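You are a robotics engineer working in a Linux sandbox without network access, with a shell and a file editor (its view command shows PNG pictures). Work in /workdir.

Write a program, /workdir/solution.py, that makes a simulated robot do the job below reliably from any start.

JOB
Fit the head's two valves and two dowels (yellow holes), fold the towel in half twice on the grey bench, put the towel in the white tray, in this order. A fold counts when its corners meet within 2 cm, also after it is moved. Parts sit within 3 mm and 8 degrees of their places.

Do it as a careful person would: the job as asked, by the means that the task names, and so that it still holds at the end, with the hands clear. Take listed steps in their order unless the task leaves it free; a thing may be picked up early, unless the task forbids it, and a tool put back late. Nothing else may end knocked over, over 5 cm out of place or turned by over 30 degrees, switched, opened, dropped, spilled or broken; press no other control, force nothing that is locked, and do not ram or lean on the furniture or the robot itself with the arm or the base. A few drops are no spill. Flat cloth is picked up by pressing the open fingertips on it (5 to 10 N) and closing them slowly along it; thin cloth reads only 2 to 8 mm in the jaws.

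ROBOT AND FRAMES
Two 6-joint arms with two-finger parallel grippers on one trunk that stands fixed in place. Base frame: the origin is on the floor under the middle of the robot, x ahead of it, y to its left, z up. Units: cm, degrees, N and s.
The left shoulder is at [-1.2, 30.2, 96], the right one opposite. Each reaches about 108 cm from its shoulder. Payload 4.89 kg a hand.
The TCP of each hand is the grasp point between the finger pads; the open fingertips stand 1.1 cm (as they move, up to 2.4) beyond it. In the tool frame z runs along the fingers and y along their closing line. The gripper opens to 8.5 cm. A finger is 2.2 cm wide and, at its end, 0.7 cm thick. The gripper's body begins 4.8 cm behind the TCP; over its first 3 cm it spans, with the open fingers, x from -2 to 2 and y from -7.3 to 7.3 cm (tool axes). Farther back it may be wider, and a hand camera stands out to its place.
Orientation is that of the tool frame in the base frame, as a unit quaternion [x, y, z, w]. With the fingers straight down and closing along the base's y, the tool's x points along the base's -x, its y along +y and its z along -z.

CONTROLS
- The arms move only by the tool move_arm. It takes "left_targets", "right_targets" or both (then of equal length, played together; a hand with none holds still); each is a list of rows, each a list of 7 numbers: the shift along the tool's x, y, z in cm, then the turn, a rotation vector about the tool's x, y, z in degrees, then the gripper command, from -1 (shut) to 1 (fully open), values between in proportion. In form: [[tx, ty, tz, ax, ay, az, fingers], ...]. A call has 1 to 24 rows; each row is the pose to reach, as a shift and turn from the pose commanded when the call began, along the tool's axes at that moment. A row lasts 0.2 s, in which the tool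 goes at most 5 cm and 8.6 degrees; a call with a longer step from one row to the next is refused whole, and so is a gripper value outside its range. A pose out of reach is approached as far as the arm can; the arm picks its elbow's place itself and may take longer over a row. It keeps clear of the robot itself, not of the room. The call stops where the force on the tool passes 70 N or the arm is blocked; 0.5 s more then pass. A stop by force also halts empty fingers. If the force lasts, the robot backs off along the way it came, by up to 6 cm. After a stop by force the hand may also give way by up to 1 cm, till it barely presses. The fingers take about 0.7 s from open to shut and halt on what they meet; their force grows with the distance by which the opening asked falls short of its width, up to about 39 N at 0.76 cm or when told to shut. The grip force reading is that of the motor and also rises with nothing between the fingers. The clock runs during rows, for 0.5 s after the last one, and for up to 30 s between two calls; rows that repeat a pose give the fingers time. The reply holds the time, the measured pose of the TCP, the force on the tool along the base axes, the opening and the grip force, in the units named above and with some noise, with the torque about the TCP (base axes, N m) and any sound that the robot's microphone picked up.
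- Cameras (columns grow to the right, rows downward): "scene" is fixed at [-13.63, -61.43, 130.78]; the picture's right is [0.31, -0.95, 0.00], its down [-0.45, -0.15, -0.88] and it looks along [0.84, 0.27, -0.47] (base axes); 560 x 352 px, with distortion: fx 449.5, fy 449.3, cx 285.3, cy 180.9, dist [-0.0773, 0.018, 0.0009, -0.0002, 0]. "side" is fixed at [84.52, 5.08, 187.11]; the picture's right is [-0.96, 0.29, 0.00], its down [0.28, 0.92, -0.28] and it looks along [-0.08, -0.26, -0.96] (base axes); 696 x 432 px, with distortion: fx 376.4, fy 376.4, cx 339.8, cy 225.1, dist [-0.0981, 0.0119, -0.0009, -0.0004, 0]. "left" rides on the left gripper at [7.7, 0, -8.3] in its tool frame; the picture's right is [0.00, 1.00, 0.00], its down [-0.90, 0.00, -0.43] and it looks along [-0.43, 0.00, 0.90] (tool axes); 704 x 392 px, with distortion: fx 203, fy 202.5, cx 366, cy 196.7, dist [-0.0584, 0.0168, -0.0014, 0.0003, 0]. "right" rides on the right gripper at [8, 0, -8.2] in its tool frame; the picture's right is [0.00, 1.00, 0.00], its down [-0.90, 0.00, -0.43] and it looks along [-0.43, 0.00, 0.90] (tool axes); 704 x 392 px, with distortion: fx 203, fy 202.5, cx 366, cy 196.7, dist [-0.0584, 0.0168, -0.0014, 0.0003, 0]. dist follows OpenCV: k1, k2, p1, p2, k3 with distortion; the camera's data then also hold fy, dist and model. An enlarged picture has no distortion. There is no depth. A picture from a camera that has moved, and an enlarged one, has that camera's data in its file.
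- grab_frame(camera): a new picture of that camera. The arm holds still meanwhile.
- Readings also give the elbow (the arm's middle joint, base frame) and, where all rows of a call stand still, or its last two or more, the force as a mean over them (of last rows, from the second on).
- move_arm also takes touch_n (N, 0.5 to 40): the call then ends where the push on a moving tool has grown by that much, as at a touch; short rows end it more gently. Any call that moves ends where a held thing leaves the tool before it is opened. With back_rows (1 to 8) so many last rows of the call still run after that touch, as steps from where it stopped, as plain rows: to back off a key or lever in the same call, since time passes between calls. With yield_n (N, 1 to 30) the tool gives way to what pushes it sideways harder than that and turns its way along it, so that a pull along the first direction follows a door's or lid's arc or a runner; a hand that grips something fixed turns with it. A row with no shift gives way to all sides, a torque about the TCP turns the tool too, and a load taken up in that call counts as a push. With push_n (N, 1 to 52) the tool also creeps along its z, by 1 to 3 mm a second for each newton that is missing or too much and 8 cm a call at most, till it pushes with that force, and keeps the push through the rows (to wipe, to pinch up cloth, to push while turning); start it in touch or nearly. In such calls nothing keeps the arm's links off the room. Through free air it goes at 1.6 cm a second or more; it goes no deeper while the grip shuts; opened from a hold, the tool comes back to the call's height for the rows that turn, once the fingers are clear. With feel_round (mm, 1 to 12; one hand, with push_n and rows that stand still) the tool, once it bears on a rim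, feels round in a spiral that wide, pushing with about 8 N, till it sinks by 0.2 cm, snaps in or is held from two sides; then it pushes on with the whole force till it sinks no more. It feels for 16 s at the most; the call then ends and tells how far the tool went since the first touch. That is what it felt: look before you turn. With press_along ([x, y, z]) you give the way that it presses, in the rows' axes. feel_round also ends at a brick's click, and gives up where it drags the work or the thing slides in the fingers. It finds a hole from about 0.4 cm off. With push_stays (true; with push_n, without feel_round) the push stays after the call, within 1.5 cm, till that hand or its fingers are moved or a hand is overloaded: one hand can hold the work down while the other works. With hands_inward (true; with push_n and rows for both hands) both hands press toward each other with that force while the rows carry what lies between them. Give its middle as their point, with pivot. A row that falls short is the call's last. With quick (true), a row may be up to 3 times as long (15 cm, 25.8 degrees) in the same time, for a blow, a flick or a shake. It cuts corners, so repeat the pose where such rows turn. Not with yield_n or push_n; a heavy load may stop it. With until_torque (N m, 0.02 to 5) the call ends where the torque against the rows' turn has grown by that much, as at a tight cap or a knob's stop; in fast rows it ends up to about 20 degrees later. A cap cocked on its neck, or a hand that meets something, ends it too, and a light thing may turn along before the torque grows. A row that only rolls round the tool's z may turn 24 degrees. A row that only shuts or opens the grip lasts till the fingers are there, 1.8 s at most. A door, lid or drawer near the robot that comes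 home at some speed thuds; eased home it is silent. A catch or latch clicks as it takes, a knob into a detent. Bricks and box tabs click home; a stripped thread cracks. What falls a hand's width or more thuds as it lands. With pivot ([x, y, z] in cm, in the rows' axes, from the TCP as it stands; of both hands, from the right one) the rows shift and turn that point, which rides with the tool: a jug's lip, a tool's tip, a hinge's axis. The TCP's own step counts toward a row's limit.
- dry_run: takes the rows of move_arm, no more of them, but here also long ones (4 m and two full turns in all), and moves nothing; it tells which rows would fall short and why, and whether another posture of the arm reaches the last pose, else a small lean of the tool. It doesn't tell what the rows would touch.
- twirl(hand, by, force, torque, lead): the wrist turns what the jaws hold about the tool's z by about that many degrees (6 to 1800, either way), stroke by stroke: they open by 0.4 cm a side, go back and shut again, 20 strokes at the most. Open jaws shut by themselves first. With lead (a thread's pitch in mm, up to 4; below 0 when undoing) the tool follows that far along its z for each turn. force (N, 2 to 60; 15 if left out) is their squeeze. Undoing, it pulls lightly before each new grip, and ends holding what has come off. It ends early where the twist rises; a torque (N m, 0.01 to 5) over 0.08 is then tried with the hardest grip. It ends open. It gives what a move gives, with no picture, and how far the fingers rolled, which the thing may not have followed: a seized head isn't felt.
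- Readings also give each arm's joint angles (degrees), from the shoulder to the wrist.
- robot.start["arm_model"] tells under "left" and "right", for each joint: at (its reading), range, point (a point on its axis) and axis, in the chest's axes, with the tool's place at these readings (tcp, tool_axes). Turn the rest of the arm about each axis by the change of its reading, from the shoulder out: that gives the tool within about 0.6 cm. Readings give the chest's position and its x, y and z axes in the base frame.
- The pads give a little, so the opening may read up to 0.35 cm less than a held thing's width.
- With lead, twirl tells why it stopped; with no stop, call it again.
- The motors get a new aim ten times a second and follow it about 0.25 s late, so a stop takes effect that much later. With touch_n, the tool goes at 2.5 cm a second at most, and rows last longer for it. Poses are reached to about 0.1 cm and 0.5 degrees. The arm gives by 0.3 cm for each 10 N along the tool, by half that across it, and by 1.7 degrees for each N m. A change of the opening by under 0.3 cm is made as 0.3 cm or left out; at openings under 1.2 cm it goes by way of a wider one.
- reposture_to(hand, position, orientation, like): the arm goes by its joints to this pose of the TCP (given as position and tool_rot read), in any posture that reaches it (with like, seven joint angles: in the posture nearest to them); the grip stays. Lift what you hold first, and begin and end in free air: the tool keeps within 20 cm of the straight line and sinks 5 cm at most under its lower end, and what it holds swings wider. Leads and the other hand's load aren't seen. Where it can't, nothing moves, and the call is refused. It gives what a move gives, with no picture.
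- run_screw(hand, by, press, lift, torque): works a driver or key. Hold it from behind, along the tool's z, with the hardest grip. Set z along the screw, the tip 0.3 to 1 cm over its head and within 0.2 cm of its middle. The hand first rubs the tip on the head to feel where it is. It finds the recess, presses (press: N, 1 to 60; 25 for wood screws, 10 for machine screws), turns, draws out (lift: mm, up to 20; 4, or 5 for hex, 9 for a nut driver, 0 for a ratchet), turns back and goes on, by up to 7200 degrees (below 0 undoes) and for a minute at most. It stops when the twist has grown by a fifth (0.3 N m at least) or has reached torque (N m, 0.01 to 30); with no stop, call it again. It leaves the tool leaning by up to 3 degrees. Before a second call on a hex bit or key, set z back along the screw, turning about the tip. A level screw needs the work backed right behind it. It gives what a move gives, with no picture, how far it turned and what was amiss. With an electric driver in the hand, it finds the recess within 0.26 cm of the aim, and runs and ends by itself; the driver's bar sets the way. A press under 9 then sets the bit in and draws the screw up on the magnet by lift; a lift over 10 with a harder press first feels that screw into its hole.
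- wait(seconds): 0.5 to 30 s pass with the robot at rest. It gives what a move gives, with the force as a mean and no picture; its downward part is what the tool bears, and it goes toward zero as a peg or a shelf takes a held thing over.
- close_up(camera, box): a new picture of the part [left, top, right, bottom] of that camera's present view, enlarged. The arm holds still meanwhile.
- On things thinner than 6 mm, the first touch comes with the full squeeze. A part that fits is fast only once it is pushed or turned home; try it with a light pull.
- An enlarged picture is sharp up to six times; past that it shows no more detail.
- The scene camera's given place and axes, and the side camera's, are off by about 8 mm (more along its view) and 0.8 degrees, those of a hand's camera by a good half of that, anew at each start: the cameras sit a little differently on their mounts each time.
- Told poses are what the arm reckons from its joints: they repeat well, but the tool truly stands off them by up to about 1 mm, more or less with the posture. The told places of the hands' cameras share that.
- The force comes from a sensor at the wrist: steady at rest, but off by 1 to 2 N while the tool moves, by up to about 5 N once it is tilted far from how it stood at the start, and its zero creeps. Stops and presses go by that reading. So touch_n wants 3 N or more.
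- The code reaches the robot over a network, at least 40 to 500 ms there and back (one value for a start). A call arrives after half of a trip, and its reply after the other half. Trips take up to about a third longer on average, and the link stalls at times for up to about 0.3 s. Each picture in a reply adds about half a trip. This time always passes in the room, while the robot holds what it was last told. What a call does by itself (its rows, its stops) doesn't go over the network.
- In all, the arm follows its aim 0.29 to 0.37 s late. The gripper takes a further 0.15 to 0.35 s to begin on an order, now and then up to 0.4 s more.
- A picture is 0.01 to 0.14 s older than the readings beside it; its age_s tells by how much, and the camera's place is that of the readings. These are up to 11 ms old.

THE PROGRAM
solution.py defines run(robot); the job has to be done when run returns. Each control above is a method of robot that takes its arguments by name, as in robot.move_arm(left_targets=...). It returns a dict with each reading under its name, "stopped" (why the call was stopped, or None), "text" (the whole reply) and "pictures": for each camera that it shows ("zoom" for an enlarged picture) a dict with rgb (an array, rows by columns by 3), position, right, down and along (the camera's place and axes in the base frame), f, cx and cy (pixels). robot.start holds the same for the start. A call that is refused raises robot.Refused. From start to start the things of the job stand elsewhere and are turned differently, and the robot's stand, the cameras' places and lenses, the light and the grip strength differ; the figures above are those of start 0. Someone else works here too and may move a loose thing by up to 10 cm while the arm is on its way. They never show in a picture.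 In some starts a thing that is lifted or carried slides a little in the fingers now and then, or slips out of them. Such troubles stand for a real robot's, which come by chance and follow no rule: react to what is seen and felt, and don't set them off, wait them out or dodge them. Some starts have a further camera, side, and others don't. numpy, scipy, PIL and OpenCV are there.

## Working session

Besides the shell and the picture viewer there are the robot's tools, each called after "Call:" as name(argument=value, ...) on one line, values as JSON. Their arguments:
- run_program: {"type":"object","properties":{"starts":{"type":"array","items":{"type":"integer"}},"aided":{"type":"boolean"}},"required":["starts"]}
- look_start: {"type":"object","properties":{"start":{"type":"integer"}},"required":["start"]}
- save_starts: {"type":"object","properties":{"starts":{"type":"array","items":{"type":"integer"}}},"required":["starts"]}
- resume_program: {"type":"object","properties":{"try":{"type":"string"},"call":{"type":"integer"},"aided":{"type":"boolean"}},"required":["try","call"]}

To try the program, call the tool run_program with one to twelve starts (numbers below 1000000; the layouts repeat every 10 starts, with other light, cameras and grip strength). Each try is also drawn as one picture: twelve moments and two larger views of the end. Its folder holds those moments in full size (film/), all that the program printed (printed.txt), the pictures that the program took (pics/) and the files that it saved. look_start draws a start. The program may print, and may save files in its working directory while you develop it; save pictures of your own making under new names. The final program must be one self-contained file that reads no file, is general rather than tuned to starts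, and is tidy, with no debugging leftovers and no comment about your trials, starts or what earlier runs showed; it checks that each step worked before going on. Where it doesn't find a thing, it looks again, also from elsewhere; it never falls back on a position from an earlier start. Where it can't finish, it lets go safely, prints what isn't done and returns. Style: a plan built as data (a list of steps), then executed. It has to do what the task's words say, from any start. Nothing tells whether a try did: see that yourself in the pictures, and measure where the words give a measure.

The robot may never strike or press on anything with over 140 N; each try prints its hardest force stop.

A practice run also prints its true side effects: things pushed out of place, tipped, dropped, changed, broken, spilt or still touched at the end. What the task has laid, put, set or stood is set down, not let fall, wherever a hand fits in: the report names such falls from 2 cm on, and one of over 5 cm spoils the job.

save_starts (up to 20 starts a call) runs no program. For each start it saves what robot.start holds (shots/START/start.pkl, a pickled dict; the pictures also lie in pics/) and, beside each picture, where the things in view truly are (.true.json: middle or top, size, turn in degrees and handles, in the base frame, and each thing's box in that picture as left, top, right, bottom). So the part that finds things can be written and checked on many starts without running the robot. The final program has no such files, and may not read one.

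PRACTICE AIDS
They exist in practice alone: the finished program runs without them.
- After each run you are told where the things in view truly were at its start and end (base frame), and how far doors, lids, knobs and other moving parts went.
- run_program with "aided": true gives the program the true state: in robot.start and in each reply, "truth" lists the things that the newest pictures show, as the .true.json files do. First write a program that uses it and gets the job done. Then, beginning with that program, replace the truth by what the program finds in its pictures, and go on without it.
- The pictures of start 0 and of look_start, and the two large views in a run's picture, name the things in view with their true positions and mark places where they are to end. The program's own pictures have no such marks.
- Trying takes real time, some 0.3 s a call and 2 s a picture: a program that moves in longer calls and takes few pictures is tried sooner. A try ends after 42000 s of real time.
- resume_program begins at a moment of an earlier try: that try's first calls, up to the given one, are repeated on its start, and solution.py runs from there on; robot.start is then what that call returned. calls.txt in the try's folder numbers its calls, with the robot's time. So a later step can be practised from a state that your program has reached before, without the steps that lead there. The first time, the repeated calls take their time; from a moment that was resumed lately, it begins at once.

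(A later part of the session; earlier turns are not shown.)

```bash
cd /workdir && cat src/70_cloth.py src/80_folding.py
```

```text
# ---------------------------------------------------------------- finding the towel

TOWEL_LENGTH, TOWEL_WIDTH = 41.2, 29.4
CLOTH = BENCH + 0.2
Corner = namedtuple("Corner", "index tip inward reach")


def fit_line(points):
    """A point on the line through some level points, and its direction from the first to the last."""
    *way, x, y = cv2.fitLine(points[:, :2].astype(np.float32), cv2.DIST_L1, 0, 0.01, 0.01)[:, 0]
    way = at_height(way, 0.0)
    return np.array([x, y, points[0, 2]]), way * np.sign(way @ (points[-1] - points[0]))


def meeting(first, second):
    """The point in which two level lines meet."""
    return first[0] + first[1] * cross(second[0] - first[0], second[1])[2] / cross(first[1], second[1])[2]


class Outline:
    """The towel as views show it on a level: points on its outline, anticlockwise, and how rough it looks."""

    PER_CM = 4

    def __init__(self, views, level=CLOTH):
        self.chart = chart = Chart(BENCH_LOW - [8, 0], BENCH_HIGH + [0, 2], 8)
        blue = np.array([chart.draw(view, blueness(view), level) for view in views])
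        self.mask = ndimage.binary_opening((blue.min(axis=0) > -0.1) & (blue.max(axis=0) > 0.1), iterations=2)
        lines = outlines(self.mask, 20 * chart.scale)
        if not lines:
            raise Setback("the towel is not to be seen")
        line = ndimage.gaussian_filter1d(chart.place(lines[0]), 1.5, axis=0, mode="wrap")
        self.openness = cv2.contourArea(line.astype(np.float32)) / (TOWEL_LENGTH * TOWEL_WIDTH)
        run = np.r_[0, np.cumsum(np.linalg.norm(np.diff(line, axis=0), axis=1))]
        even = np.arange(0, run[-1], 1 / self.PER_CM)
        self.points = at_height(np.transpose([np.interp(even, run, values) for values in line.T]), level)
        self.middle = self.points.mean(axis=0)
        slopes = []
        for view in views:
            shade = chart.draw(view, np.log(view.smooth(0.6) + 12), level)
            slopes.append(np.mean([ndimage.gaussian_gradient_magnitude(shade[..., k], 1.5) for k in range(3)], axis=0))
        slope = chart.scale * np.average(slopes, axis=0, weights=ndimage.minimum_filter(blue > 0.9, (1, 7, 7)) + 1e-4)
        self.slope = np.where(self.mask, slope, 1.0)

    def stretch(self, index, start, end):
        """The outline's points from start to end, in cm after a point of it."""
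        return self.points[(index + np.arange(int(start * self.PER_CM), int(end * self.PER_CM) + 1)) % len(self.points)]

    def run(self, first, second, way):
        """How far it is along the outline from one corner to another, anticlockwise (1) or clockwise (-1)."""
        return way * (second.index - first.index) % len(self.points) / self.PER_CM

    def straight_edge(self, corner, way):
        """The direction and length of the edge from a corner, if it runs straight up to a sharp end."""
        points = self.stretch(corner.index, *sorted((way, way * 48)))[::way] - corner.tip
        point, along = fit_line(points[:14 * self.PER_CM])
        inward = way * cross(UP, along)
        ends = [points[np.argmax(points @ inward > off)] @ along for off in (1.5, 3.0)]
        return (along, min(ends)) if min(ends) > 16 and np.ptp(ends) < 2.0 and abs(point @ inward) < 0.8 else None

    def extreme(self, toward):
        return self.points[np.argmax(self.points @ heading(toward))]

    def squared(self, tip, outward):
        """Where a corner that points this way would lie if it were neither curled nor round."""
        near = self.points[np.linalg.norm(self.points - tip, axis=1) < 9] - tip
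        return tip + sum((near @ heading(outward + side)).max() * heading(outward + side) for side in (-45, 45))

    def quadrangle(self, facing):
        """The four corners of a folded towel, anticlockwise, first those of the side that faces about this way."""
        yaw = facing + wrap(4 * (cv2.minAreaRect(self.points[:, :2].astype(np.float32))[2] - facing)) / 4
        ends = [np.argmax(self.points @ heading(yaw + angle)) for angle in (-45, 45, 135, 225)]
        runs = (np.roll(ends, -1) - ends) % len(self.points) / self.PER_CM
        sides = [fit_line(self.stretch(end, 0.05 * run, 0.95 * run + 0.25)) for end, run in zip(ends, runs)]
        return np.array([meeting(sides[k - 1], sides[k]) for k in range(4)])

    def still_in(self, view):
        """Whether a later view shows cloth wherever this outline has it."""
        marks = self.chart.draw(view, blueness(view), self.middle[2])[ndimage.binary_erosion(self.mask, iterations=8)]
        note("still", None, (marks < -0.5).sum() / 64, (marks > 0.5).sum() / 64)
        return (marks < -0.5).sum() < 12 * self.chart.scale ** 2

    def roughness(self, places):
        cells = self.chart.cell(np.reshape(places, (-1, 3))).T[::-1]
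        return np.minimum(ndimage.map_coordinates(self.slope, cells, order=1, cval=1.0), 1.0)

    def rumpled(self):
        """The area of the edges and creases that show over 2 cm inside the outline."""
        inside = ndimage.distance_transform_edt(self.mask) > 2 * self.chart.scale
        return (self.slope[inside] > 0.3).sum() / self.chart.scale ** 2

    def corners(self):
        """The square corners, each with how far the cloth lies flat from it, the flattest first."""
        ahead, behind = (np.roll(self.points, way * 2 * self.PER_CM, axis=0) - self.points for way in (-1, 1))
        bend = np.degrees(np.arctan2(np.cross(ahead, behind)[:, 2], -(ahead * behind).sum(axis=1)))
        found = []
        for index in np.flatnonzero((bend > 55) & (bend == ndimage.maximum_filter1d(bend, 17, mode="wrap"))):
            before, after = fit_line(self.stretch(index, -4, -0.75)), fit_line(self.stretch(index, 0.75, 4))
            if abs(angle_between(before[1], after[1]) - 90) > 20:
                continue
            tip, inward = meeting(before, after), bearing(after[1] - before[1])
            ways = np.array([heading(inward + angle) for angle in range(-24, 25, 4)])
            reach = next(reach for reach in np.arange(2.0, 99.0, 0.25)
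                         if self.roughness(tip + reach * ways).mean() > 0.22)
            if length(tip - self.points[index]) < 0.8:
                found.append(Corner(index, tip, inward, reach))
        return sorted(found, key=lambda corner: -corner.reach)



# ---------------------------------------------------------------- handling cloth

FRONT = BENCH_LOW[0]
SIDES = {RIGHT: -1, LEFT: 1}
PINCH_OPENING, PINCH_INSET, PINCH_HEM = 4.0, 2.8, 5.7
EDGE_GAP = 0.45
TAKING_LEAN, LAYING_LEAN, TOED_IN = 58, 55, 98
WRIST_STEPS = np.array([*itertools.product((0, -5, 5, -12, 12), (0, -5, 5, -12, 12), (0,)),
                        *itertools.product((0, -8, 8), (0,), (-12, 12))], float)


def pinch_poses(rig, spots, opening, twists):
    """The most upright poses in which the hands pinch with a level closing line, or None.

    Each spot is a place and the bearing, across the closing line, on which the camera is wished.
    """
    options = []
    for hand, (place, outward) in spots.items():
        arm, things, found = rig.arms[hand], rig.surroundings(hand, ["bench", *spots]), []
        place = np.r_[np.clip(place[:2], BENCH_LOW + PINCH_INSET, BENCH_HIGH - PINCH_INSET), place[2]]
        for twist, pitch in itertools.product(twists, range(-35, 36, 5)):
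            pose = arm.unwound(make_pose(place, pitch * heading(outward + twist), outward + twist - 180))
            if (all(arm.clearance(shifted(pose, rise * UP), opening, things) > 1.0 for rise in (2.0, 5.0, 8.0))
                    and arm.clearance(shifted(pose, 2.0 * UP), opening, [ROOM["bench"]]) > 1.2):
                cost = pitch ** 2 + (0.3 * wrap(2 * twist)) ** 2 + 200 * (abs(twist) > 90)
                found.append((cost, pose, arm.spheres(pose, opening)))
        options.append(found)
    for choice in sorted(itertools.product(*options), key=lambda choice: sum(option[0] for option in choice)):
        first, last = choice[0][2], choice[-1][2]
        if first is last or (Spheres(first).distance(last[:, :3]) - last[:, 3]).min() > 4.0:
            return {hand: option[1] for hand, option in zip(spots, choice)}
    return None


def holds_cloth(rig, hand):
    return rig.asked[hand] == 0.0 and rig.opening(hand) > 0.09


def check_hold(rig, hands):
    for hand in hands:
        if rig.asked[hand] == 0.0 and not holds_cloth(rig, hand):
            raise Setback(f"the {hand} hand has lost the towel")


def open_hands(rig, hands, opening):
    rig.play({hand: [rig.pose(hand)] for hand in hands}, dict.fromkeys(hands, [opening]))


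def check_catch(rig, hands):
    """Lets the towel lie unless each of the hands has caught it."""
    if not all(holds_cloth(rig, hand) for hand in hands):
        open_hands(rig, hands, 1.5)
        raise Setback("the fingers missed the towel")


def press_on(rig, outline, poses, opening):
    """Sets the open fingertips on the towel at these poses."""
    low = {hand: shifted(pose, 1.1 * abs(axes_of(pose)[2, 0]) * UP + (tip_retreat(opening) - 1.2) * axes_of(pose)[:, 2])
           for hand, pose in poses.items()}
    order = sorted(poses, key=lambda hand: 4 * SIDES[hand] - poses[hand][0])
    if order[0] == LEFT:
        rig.travel(RIGHT, REST[RIGHT])
    for hand in order:
        rig.travel(hand, shifted(low[hand], 5.0 * UP), opening=opening)
    if RIGHT in poses and not outline.still_in(rig.look(RIGHT)):
        raise Setback("the towel has moved")
    rig.move_both({hand: [pose] for hand, pose in low.items()}, step=0.5, touch_n=5)
    for _ in range(3):
        rig.play({hand: [rig.pose(hand)] * 7 for hand in poses}, push_n=7)
        if min(rig.force(hand)[2] for hand in poses) > 5.0:
            break


def pinch_up(rig, outline, poses):
    """Presses the open fingertips on the cloth and closes them slowly."""
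    press_on(rig, outline, poses, PINCH_OPENING)
    note("pressed", None, *[(h, rig.pose(h)[2] + tip_retreat(PINCH_OPENING), rig.force(h)) for h in poses])
    widths = np.linspace(PINCH_OPENING, 0.0, 5)[1:]
    rig.play({hand: [rig.pose(hand)] * len(widths) for hand in poses}, dict.fromkeys(poses, widths), push_n=7)
    note("pinched", None, *[(h, rig.pose(h)[2], rig.force(h), rig.opening(h)) for h in poses])
    check_catch(rig, poses)


def slide(rig, outline, place, goals, by):
    """Slides the towel under the right hand's fingertips from a place to the goals, turning it on the first leg."""
    def poses(yaw):
        return [make_pose(at_height(spot, CLOTH - tip_retreat(FULL_OPENING)), yaw=yaw + by * (spot is not place))
                for spot in (place, *goals)]

    for yaw in sorted(range(-150, 151, 15), key=lambda yaw: abs(wrap(2 * (yaw + by - 90))) + 0.2 * abs(yaw + by / 2)):
        if all(rig.arms[RIGHT].clearance(pose, FULL_OPENING, rig.surroundings(RIGHT, ["bench"])) > 1.0
               for pose in poses(yaw)):
            break
    else:
        raise Setback("the right hand has no room to slide the towel")
    press_on(rig, outline, {RIGHT: make_pose(at_height(place, CLOTH), yaw=yaw)}, FULL_OPENING)
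    for pose in poses(yaw)[1:]:
        rig.move(RIGHT, np.r_[pose[:2], rig.pose(RIGHT)[2], pose[3:]], step=1.0, angle=6, push_n=8)
    above = shifted(rig.pose(RIGHT), 4 * UP)
    if rig.move(RIGHT, above):
        rig.move(RIGHT, above)


def edge_pose(place, opening, lean, yaw):
    """The pose for a grip on an edge from the front, with the lower fingertip at the place."""
    pose = make_pose(place, lean * heading(yaw - 90 * np.sign(yaw)), yaw)
    _, across, along = axes_of(pose).T
    return shifted(pose, tip_retreat(opening) * along + opening / 2 * np.sign(across[2]) * across)


def take_overhang(rig, sides):
    """Scoops up the cloth that juts over the bench's front edge, each hand at its y and yaw, and shuts the jaws."""
    def poses(gap, z, opening):
        return {hand: edge_pose((FRONT - gap, y, z), opening, TAKING_LEAN, yaw) for hand, (y, yaw) in sides.items()}

    for hand, pose in poses(4.5, BENCH - 2.5, 7.0).items():
        rig.travel(hand, pose, opening=7.0)
    way = [poses(EDGE_GAP, BENCH - 2.5, 7.0), poses(EDGE_GAP, BENCH - 0.1, 7.0)]
    rig.move_both({hand: [pose[hand] for pose in way] for hand in sides}, step=1.0)
    widths = [*np.linspace(7.0, 0.0, 8)[1:], 0.0, 0.0, 0.0]
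    rig.play({hand: [poses(EDGE_GAP, BENCH + 0.1, width)[hand] for width in widths] for hand in sides},
             dict.fromkeys(sides, widths))
    note("taken", None, *[(h, rig.force(h), rig.opening(h)) for h in sides])
    check_catch(rig, sides)


class Grasp:
    """The hands that hold the towel, both or one.

    A station is [x, y, z, ahead, span]: the place between the fingertips, the bearing that has the
    left hand on its left and the right hand on its right, and how far the hands are apart.
    """

    def __init__(self, rig, poses=None):
        self.rig = rig
        self.poses = poses or {hand: rig.pose(hand) for hand in SIDES if holds_cloth(rig, hand)}

    @property
    def station(self):
        middle = np.mean([pose[:3] for pose in self.poses.values()], axis=0)
        across = sum(SIDES[hand] * (pose[:2] - middle[:2]) for hand, pose in self.poses.items())
        return np.array([*middle, wrap(bearing(across) - 90) if across.any() else 0.0, length(across)])

    def leaning(self, hand, poses, lean):
        """The hand's pose, changed a little if it then leans more nearly as wished or has more room."""
        rig = self.rig
        things = rig.surroundings(hand, ["bench", *poses])
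        for other in poses.keys() - {hand}:
            spheres = rig.arms[other].spheres(poses[other], 2.0)
            things += [] if spheres is None else [Spheres(spheres)]
        choices = poses[hand] + np.pad(WRIST_STEPS, ((0, 0), (3, 0)))
        rooms = np.array([rig.arms[hand].clearance(pose, 2.0, things) for pose in choices])
        askew = np.hypot(0.006 * (choices[:, 3] - lean), 0.012 * choices[:, 4]) + 0.02 * np.abs(WRIST_STEPS[:, 2])
        best = np.argmin(4 * np.exp(-rooms / 1.4) + askew)
        return choices[best], rooms[best]

    def plan(self, stations, lean=0.0):
        """The hands' poses along the stations, or None where they have no room."""
        poses, last, path = dict(self.poses), self.station, []
        for end in stations:
            count = int(np.ceil(max(length((end - last)[[0, 1, 2, 4]]) / 3, abs(end[3] - last[3]) / 10, 1)))
            for station in np.linspace(last, end, count + 1)[1:]:
                for hand in poses:
                    yaw = poses[hand][5] + station[3] - last[3]
                    yaw += np.clip(wrap(2 * (station[3] + 90 - yaw)) / 2, -6, 6)
                    place = station[:3] + SIDES[hand] * station[4] / 2 * heading(station[3] + 90)
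                    poses[hand] = make_pose(place, poses[hand][3:5], yaw)
                for hand in poses:
                    poses[hand], room = self.leaning(hand, poses, lean)
                    if room < 0.8:
                        note("no room", None, hand, poses, room)
                        return None
                path.append(dict(poses))
                last = station
        return path

    def go(self, *stations, lean=0.0, step=1.5, **options):
        path = self.plan(stations, lean)
        if path is None:
            raise Setback("the hands have no room to carry the towel")
        self.follow(*path, step=step + 0.01, **options)

    def follow(self, *path, **options):
        self.rig.move_both({hand: [poses[hand] for poses in path] for hand in self.poses}, **options)
        self.poses = {hand: self.rig.pose(hand) for hand in self.poses}
        note("at", None, self.station, *[(h, self.poses[h][3:].round(), self.rig.opening(h)) for h in self.poses])
        check_hold(self.rig, self.poses)

    def pull(self):
        self.rig.play({hand: [self.rig.pose(hand)] * 3 for hand in SIDES})
        return (self.rig.force(RIGHT) - self.rig.force(LEFT))[1] / 2

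    def draw_taut(self):
        """Moves the hands apart till the cloth between them pulls, and tells their span."""
        slack, widest = self.pull(), TOWEL_WIDTH - 1.5
        for _ in range(4):
            self.go(np.r_[self.station[:4], widest], step=0.2, touch_n=3)
            if self.station[4] > widest - 0.5 or self.pull() - slack > 1.8:
                break
        note("pull", None, self.station[4])
        return self.station[4]

    def untwist(self, hand):
        """Turns a hand half round in case it holds a flap the wrong way round. Tells whether that gave more span."""
        span, turned = self.station[4], np.r_[np.zeros(5), 180.0 * SIDES[hand]]
        self.go(self.station - [0, 0, 0, 0, 3.5])
        if any(self.rig.clearance(hand, self.poses[hand] + part * turned, 2.0) < 1.0 for part in np.linspace(0, 1, 19)):
            turned *= 0
        self.follow({**self.poses, hand: self.poses[hand] + turned})
        if self.draw_taut() > span - 0.5:
            return self.station[4] > span + 0.5
        self.follow({**self.poses, hand: self.poses[hand] - turned})
        self.draw_taut()
        return False
```

```bash
cd /workdir && cat src/84_towel.py
```

```text
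# ---------------------------------------------------------------- folding the towel

TOWEL_VIEWS = (((20, -8), 0), ((0, 25), 45), ((0, 0), 150))
TURNED_PINCHES = (0, 30, -30, 60, -60, 180, 150, -150)
FROM_SIDE = 2.3
FAIRLY_OPEN = 0.37
# The upper layer is laid this far to the right, since it has the longer way round the next bend.
ALLOWANCE = 0.45
# By the number of folds: the length of the edge to take next, the towel's depth behind that edge,
# how far behind it the fingers press to slide the towel, and how far it then juts over the bench.
Shape = namedtuple("Shape", "edge depth press overhang")
SHAPES = (Shape(TOWEL_WIDTH, TOWEL_LENGTH, 11.0, 2.0),
          Shape(TOWEL_LENGTH / 2, TOWEL_WIDTH, TOWEL_WIDTH / 2, 2.3),
          Shape(TOWEL_WIDTH / 2, TOWEL_LENGTH / 2, TOWEL_LENGTH / 4, 2.2))


def look_at_towel(scene, place=None, level=CLOTH):
    """Notes the towel's outline as the right camera shows it from three sides."""
    rig, views = scene.rig, []
    rig.travel(LEFT, REST[LEFT])
    middle = at_height(find_heap(scene.look_round()).middle if place is None else place, BENCH)
    for lean, yaw in TOWEL_VIEWS[::1 if rig.pose(RIGHT)[5] < 75 else -1]:
        choices = [(length(more), rig.facing(RIGHT, middle, 45 - more[0] / 2, np.add(lean, more), yaw, (0.0, -0.25)))
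                   for more in itertools.product(range(0, 26, 5), range(0, -41, -10))]
        rig.travel(RIGHT, rig.first_free(RIGHT, choices, FULL_OPENING, 2.0), opening=0.0)
        views.append(rig.zoom(RIGHT, middle, 26))
    scene.towel = Outline(views, level)
    tw(rig)
    return scene.towel


def corner_spot(corner, way):
    """Where to pinch at a corner for the edge that leaves it anticlockwise (1) or clockwise (-1)."""
    along, body = corner.inward - 45 * way, corner.inward + 45 * way
    return corner.tip + FROM_SIDE * heading(along) + PINCH_INSET * heading(body), along + 180


def edge_spots(outline, corner):
    """Pairs of spots at a corner and far along an edge from it, with costs that are low on calm cloth."""
    ends = []
    for way, run in itertools.product((1, -1), range(16, 30, 2)):
        point, along = fit_line(outline.stretch(corner.index, way * run - 2, way * run + 2))
        ends.append((0.0, way, run, (point + PINCH_INSET * cross(UP, along), bearing(way * along))))
    for way, other in itertools.product((1, -1), outline.corners()):
        ends.append((0.1 + 0.04 * min(other.reach, 6), way, outline.run(corner, other, way), corner_spot(other, -way)))
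    found = []
    for merit, way, run, (place, outward) in ends:
        span = length(place - corner_spot(corner, way)[0])
        if span > 11 and run < TOWEL_WIDTH + 4:
            passed = outline.stretch(corner.index, *sorted((way * 3, way * (run - 2))))
            passed = passed + np.array([0.1, 0.2, 0.3])[:, None, None] * (outline.middle - passed)
            cost = outline.roughness(circle(place, [0.5, 1.0, 1.5])).mean() + 2 * outline.roughness(passed).mean()
            found.append((cost - merit - 0.04 * span, (corner_spot(corner, way), (place, outward))))
    return found


def front_spots(outline, corner):
    """The pair of spots at the ends of a near edge, where they would catch a flap that lies over it, and its cost."""
    way = 1 if corner.inward < 0 else -1
    straight = outline.openness > FAIRLY_OPEN and outline.straight_edge(corner, way)
    if not straight or way * straight[0][1] > -0.7:
        return []
    along, run = straight
    start, from_end = corner.tip + PINCH_INSET * way * cross(UP, along), np.clip((TOWEL_WIDTH - run) / 2, 2.0, 3.3)
    return [(-3.0, ((start + from_end * along, bearing(-along)), (start + (run - from_end) * along, bearing(along))))]


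def pinch_spots(outline, doubt):
    """Spots for the hands, the best first; with doubt, chance has a say. One hand alone is the last resort."""
    pairs = [(cost - 0.2 * min(corner.reach, 8) + np.random.normal(0.0, doubt), spots)
             for corner in outline.corners()[:4]
             for cost, spots in edge_spots(outline, corner) + front_spots(outline, corner)]
    for _, spots in sorted(pairs, key=lambda pair: pair[0])[:12]:
        yield dict(zip((RIGHT, LEFT), sorted(spots, key=lambda spot: spot[0] @ heading(125))))
    for corner in outline.corners():
        yield {RIGHT: corner_spot(corner, 1)}
    for toward in range(0, 360, 45):
        yield {RIGHT: (outline.extreme(toward) - 4.0 * heading(toward), toward + 90)}


def lane_middle(rig):
    """The y along which the towel is laid out, beside the head."""
    return max(-9.0, *(rig.obstacles[name].corners()[:, 1].max() + TOWEL_WIDTH / 2 + 3 for name in ("head", "pipe")))


def laying(y, span, hanging, lying, dip=3.0):
    """Stations that hang the towel before the bench, brush its hem over the edge and lay this much of it down."""
    way = [(-4, -2), (-4, dip), (7 + dip, dip), (5 + lying, lying - 2.5), (5.5 + lying, lying + 2)]
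    return [np.array([FRONT + x, y, BENCH + hanging - down, 0.0, span]) for x, down in way]


def lifting(grasp, y, hanging):
    """Stations that bring the towel past the head and lift it clear of the bench."""
    start = grasp.station
    way = [np.r_[start[:2], max(start[2], BENCH + 10), start[3:]]]
    if start[1] < y - 15:
        way = [np.r_[start[0], passed, BENCH + 25, start[3:]] for passed in (start[1], y - 5)]
    return [*way, np.r_[FRONT + 8, y, BENCH + hanging + 4, 0.0, start[4]]]


def lay_out(rig, hanging, lay_flat=False):
    """Lifts the towel, draws it taut between the hands, trails it onto the bench and lets go of it."""
    grasp, y = Grasp(rig), lane_middle(rig)
    if len(grasp.poses) == 1:
        hanging = np.hypot(TOWEL_LENGTH - PINCH_HEM, TOWEL_WIDTH - FROM_SIDE)
    grasp.go(*lifting(grasp, y, hanging), step=2)
    span = grasp.station[4]
    if len(grasp.poses) == 2 and grasp.draw_taut() > span + 1.6 and lay_flat:
        any(grasp.untwist(hand) for hand in SIDES)
    HOOK("hanging")
    way = laying(y, max(grasp.station[4] - 0.5, 0.0), hanging, 18, 5.0)
    grasp.go(*way[:3])
    for _ in range(5):
        hem = Outline([rig.look(next(iter(grasp.poses)))]).extreme(180)
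        note("hem", None, hem)
        tw(rig)
        if hem[0] > FRONT + 0.5:
            break
        grasp.go(grasp.station + [1.5, 0, 1.5, 0, 0], step=0.7)
    grasp.go(*way[3:], np.r_[way[-1][:2], BENCH + 4.5, way[-1][3:]])
    open_hands(rig, grasp.poses, 4.0)
    grasp.go(grasp.station + [0, 0, 8, 0, 0])


def near_edge(outline):
    """The left and right corner of the spread towel's near edge."""
    if outline.openness < 0.45:
        raise Setback("the towel does not lie open")
    corners = [corner for corner in outline.corners() if not -1.2 < corner.tip[0] - FRONT < 0.3]
    note("corners", None, outline.openness, [(c.tip[:2], round(c.inward), float(c.reach)) for c in outline.corners()])
    for left, right in itertools.permutations(corners, 2):
        edge = right.tip - left.tip
        if (min(left.reach, right.reach) > 5 and abs(length(edge) - TOWEL_WIDTH) < 1.0
                and outline.run(left, right, 1) < TOWEL_WIDTH + 3 and abs(wrap(bearing(edge) + 90)) < 45):
            return left.tip, right.tip
    raise Setback("the towel's near edge does not lie flat")


def packet(outline, shape, facing):
    """The corners of the folded towel, if it is neat and has this shape behind the side that faces this way."""
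    corners = outline.quadrangle(facing)
    sides = np.roll(corners, -1, axis=0) - corners
    excess = np.linalg.norm(sides, axis=1) - [shape.edge, shape.depth] * 2
    ragged = np.max([(outline.points - corner) @ cross(unit(side), UP) for corner, side in zip(corners, sides)], axis=0)
    note("packet", None, corners[:, :2], excess, ragged.min(), ragged.max(), outline.rumpled())
    if np.abs(excess).max() > 1.3 or np.abs(ragged).max() > 1.3 or outline.rumpled() > 3.0:
        raise Setback("the towel's corners do not meet")
    return corners


def check_towel(scene, folds):
    """The left and right corner of the edge to take next, if the towel lies as it should with so many folds."""
    outline = scene.towel or look_at_towel(scene)
    scene.folds = None
    corners = packet(outline, SHAPES[folds], scene.facing) if folds else near_edge(outline)
    scene.folds = folds
    return corners[:2]


def spread(scene):
    """Pinches the towel at a corner and far along its edge, and lays it out so that the opposite edge lies flat."""
    rig, outline = scene.rig, scene.towel or look_at_towel(scene)
    for name in ("loose", "towel"):
        rig.obstacles.pop(name, None)
    scene.towel, scene.spreads = None, scene.spreads + 1
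    y, hanging = lane_middle(rig), TOWEL_LENGTH - PINCH_HEM
    for spots in pinch_spots(outline, np.clip(0.3 * (scene.spreads - 3), 0.0, 0.8)):
        poses = pinch_poses(rig, spots, PINCH_OPENING, TURNED_PINCHES)
        note("spots", None, spots, poses)
        grasp = poses and Grasp(rig, poses)
        if grasp and grasp.plan(lifting(grasp, y, hanging)):
            break
    else:
        raise Setback("the hands cannot get at the towel")
    pinch_up(rig, outline, poses)
    lay_out(rig, hanging, outline.openness > FAIRLY_OPEN)
    look_at_towel(scene, (72.0, y))
    check_towel(scene, 0)
    scene.spreads = 0


def edge_to_take(scene, folds):
    if scene.folds != folds:
        raise Undone("the towel has to be laid out anew")
    return check_towel(scene, folds)


def take_edge(scene, left, right, grips):
    """Slides the edge between two corners over the bench's front edge and grips it, each hand at its y and yaw."""
    rig, outline, shape = scene.rig, scene.towel, SHAPES[scene.folds]
    y, inward = lane_middle(rig), wrap(bearing(right - left) + 90)
    goals = [np.array([FRONT - shape.overhang + shape.press, y])]
    if abs(inward) > 25:
        goals.insert(0, np.array([FRONT + 17, y + 2]))
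    scene.towel = None
    slide(rig, outline, (left + right) / 2 + shape.press * heading(inward), goals, -inward)
    scene.facing = 180
    take_overhang(rig, {hand: (y + aside, yaw) for hand, (aside, yaw) in grips.items()})
    HOOK("taken")
    scene.folds = None


def edge_poses(left, right, span, inset, height):
    """The hands' poses over the edge between two corners."""
    along = heading(bearing(right - left))
    middle = at_height((left + right) / 2 + ALLOWANCE * along + inset * cross(UP, along), BENCH + height)
    return {hand: edge_pose(middle - side * span / 2 * along, 0.0, LAYING_LEAN, -side * TOED_IN)
            for hand, side in SIDES.items()}


def align_left_camera(rig, left, right):
    """Corrects the left camera's place by a corner that the right one has measured."""
    rig.travel(RIGHT, REST[RIGHT])
    rig.travel(LEFT, edge_poses(left, right, TOWEL_WIDTH - 2 * FROM_SIDE, 6.5, 7.0)[LEFT], opening=0.0)
    view = rig.look(LEFT)
    outline, outward = Outline([view]), bearing(left - right) + 45
    error = left - outline.squared(outline.extreme(outward), outward)
    if length(error) < 2.0:
        rig.mounts[LEFT][:3] += error @ view.axes
    rig.travel(LEFT, REST[LEFT])
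    note("left mount", None, rig.mounts[LEFT])


def lower_corners(rig):
    """The left and right corner of the edge that lies below the hands."""
    left, right = (Outline([rig.look(hand)]) for hand in (LEFT, RIGHT))
    tips = left.extreme(135), right.extreme(225)
    outward = bearing(tips[0] - tips[1]) + 90
    return np.array([left.squared(tips[0], outward - 45), right.squared(tips[1], outward + 45)])


def fold(scene, folds):
    """Takes an edge of the towel that has so many folds, lays the opposite one down and brings the first onto it."""
    rig, shape = scene.rig, SHAPES[folds]
    left, right = edge_to_take(scene, folds)
    if not folds:
        align_left_camera(rig, left, right)
    y, span, held = lane_middle(rig), length(right - left) - 2 * FROM_SIDE, shape.overhang - EDGE_GAP
    take_edge(scene, left, right, {hand: (side * span / 2, -side * TOED_IN) for hand, side in SIDES.items()})
    grasp, way = Grasp(rig), laying(y, span, shape.depth - held, shape.depth / 2)
    expected = at_height([(FRONT + 5, y + side * shape.edge / 2) for side in (1, -1)], CLOTH)
    for _ in range(2):
        grasp.go(grasp.station + [3, 0, 10, 0, 0], way[0] + [6, 0, 0, 0, 0], *way[:2], lean=25)
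        grasp.go(*way[2:], lean=25, step=1.0)
        grasp.follow(edge_poses(*expected, span, held + 5.5, 7.0), step=1.0)
        tips = lower_corners(rig)
        note("tips", None, tips)
        tw(rig)
        if np.abs(tips - expected).max() < 4.0 and abs(length(tips[0] - tips[1]) - shape.edge) < 2.0:
            break
    else:
        raise Setback("the towel's lower edge does not lie where it should")
    inset = held + 0.1 + 0.25 * folds
    grasp.follow(edge_poses(*tips, span, inset + 1.4, 3.0), edge_poses(*tips, span, inset, 1.5), step=0.5)
    open_hands(rig, SIDES, 1.3)
    grasp.follow(*({hand: shifted(pose, back) for hand, pose in grasp.poses.items()}
                   for back in ((-4, 0, 0.5), (-7, 0, 5))), step=0.7)
    scene.facing = 90
    look_at_towel(scene, (FRONT + 5 + shape.depth / 4, y))
    check_towel(scene, folds + 1)


# ---------------------------------------------------------------- putting the towel away

CARRIED = SHAPES[2].depth - SHAPES[2].overhang + EDGE_GAP
OFF_MIDDLE = 1.4


def over_tray(rig, beyond, height):
    """The pose of the carrying hand this far past the tray's left rim and above its floor."""
    tray = rig.obstacles["tray"]
    ahead = wrap(2 * (tray.yaw + 90)) / 2
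    place = tray.middle + (TRAY_SIZE[0] / 2 - beyond) * heading(ahead + 90) - OFF_MIDDLE * heading(ahead)
    place[2] = BENCH + Tray.FLOOR + height
    choices = [(tilt + 3 * abs(toe), make_pose(place, tilt * heading(ahead - 90) + toe * heading(ahead), ahead))
               for tilt in range(-10, 41, 5) for toe in range(-16, 25, 2)]
    return rig.first_free(RIGHT, choices, 2.0, min(1.5, height / 3))


def carry(rig, poses, step):
    rig.move(RIGHT, *poses, step=step)
    note("carry", None, poses[-1], rig.opening(RIGHT))
    check_hold(rig, [RIGHT])


def bring_to_rim(rig):
    """Trails the hanging towel up to the tray's left rim, anew if the tray is no longer where it was."""
    for _ in range(3):
        carry(rig, [over_tray(rig, -21, CARRIED + 3)], 1.3)
        carry(rig, [over_tray(rig, *spot) for spot in np.linspace((-17, CARRIED - 1), (-2, 9), 3)], 1.0)
        tray = rig.obstacles["tray"]
        shown = Edges([rig.look(RIGHT)], tray.middle, 0.2).agreement(tray)
        note("tray", None, shown)
        if sorted(shown)[1] > 0.2:
            return
        views = []
        for beyond in (-2, 7, 16):
            carry(rig, [over_tray(rig, beyond, CARRIED + 10)], 1.3)
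            views.append(rig.look(RIGHT))
        rig.obstacles["tray"] = find_tray(views) or tray
        note("refound", None, tray.middle, rig.obstacles["tray"].middle, rig.obstacles["tray"].yaw)
    raise Setback("the tray is not to be seen")


def stow(scene):
    """Takes the folded towel by its short closed side and draws it over the rim into the tray."""
    rig, end = scene.rig, (TRAY_SIZE[0] - SHAPES[2].depth) / 2 + CARRIED - 1.5
    take_edge(scene, *edge_to_take(scene, 2), {RIGHT: (-OFF_MIDDLE, 90)})
    peeling = (((1, 0, 2), 25), ((4, 0, 5), 0), ((12, 0, CARRIED - 3), 0), ((12, 0, CARRIED + 4), 0))
    carry(rig, [make_pose(rig.pose(RIGHT)[:3] + shift, (lean, 0), 90) for shift, lean in peeling], 1.3)
    bring_to_rim(rig)
    carry(rig, [over_tray(rig, *spot) for spot in ((2, 9), (6, 9), (9.5, 7), (13, 5), (17, 3.4), (end, 1.8))], 1.0)
    rig.grip(RIGHT, 1.6)
    carry(rig, [over_tray(rig, *spot) for spot in ((end + 1, 3), (end + 2, 3.5), (end + 2, 8))], 0.7)
    tray = rig.obstacles["tray"]
    corners = packet(look_at_towel(scene, tray.middle, CLOTH + Tray.FLOOR + 0.4), SHAPES[2], -90)
    if (np.abs((corners - tray.middle) @ tray.axes) > tray.half).any():
        raise Setback("the towel does not lie within the tray")


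def put_towel_down(scene):
    """Gets the hands clear after a setback, and lays the towel on the bench if they still hold it."""
    rig = scene.rig
    rig.stand(RIGHT, 3)
    free = [hand for hand in (LEFT, RIGHT) if not holds_cloth(rig, hand)]
    for hand in free:
        for _ in range(2):
            if rig.pose(hand)[2] < BENCH + 4:
                rig.shift(hand, 2.0 * UP - 5.0 * axes_of(rig.pose(hand))[:, 2], step=1.0)
        if len(free) == 1:
            rig.travel(hand, REST[hand])
    if len(free) < 2:
        scene.towel = scene.folds = None
        lay_out(rig, TOWEL_LENGTH - 2.0)
```

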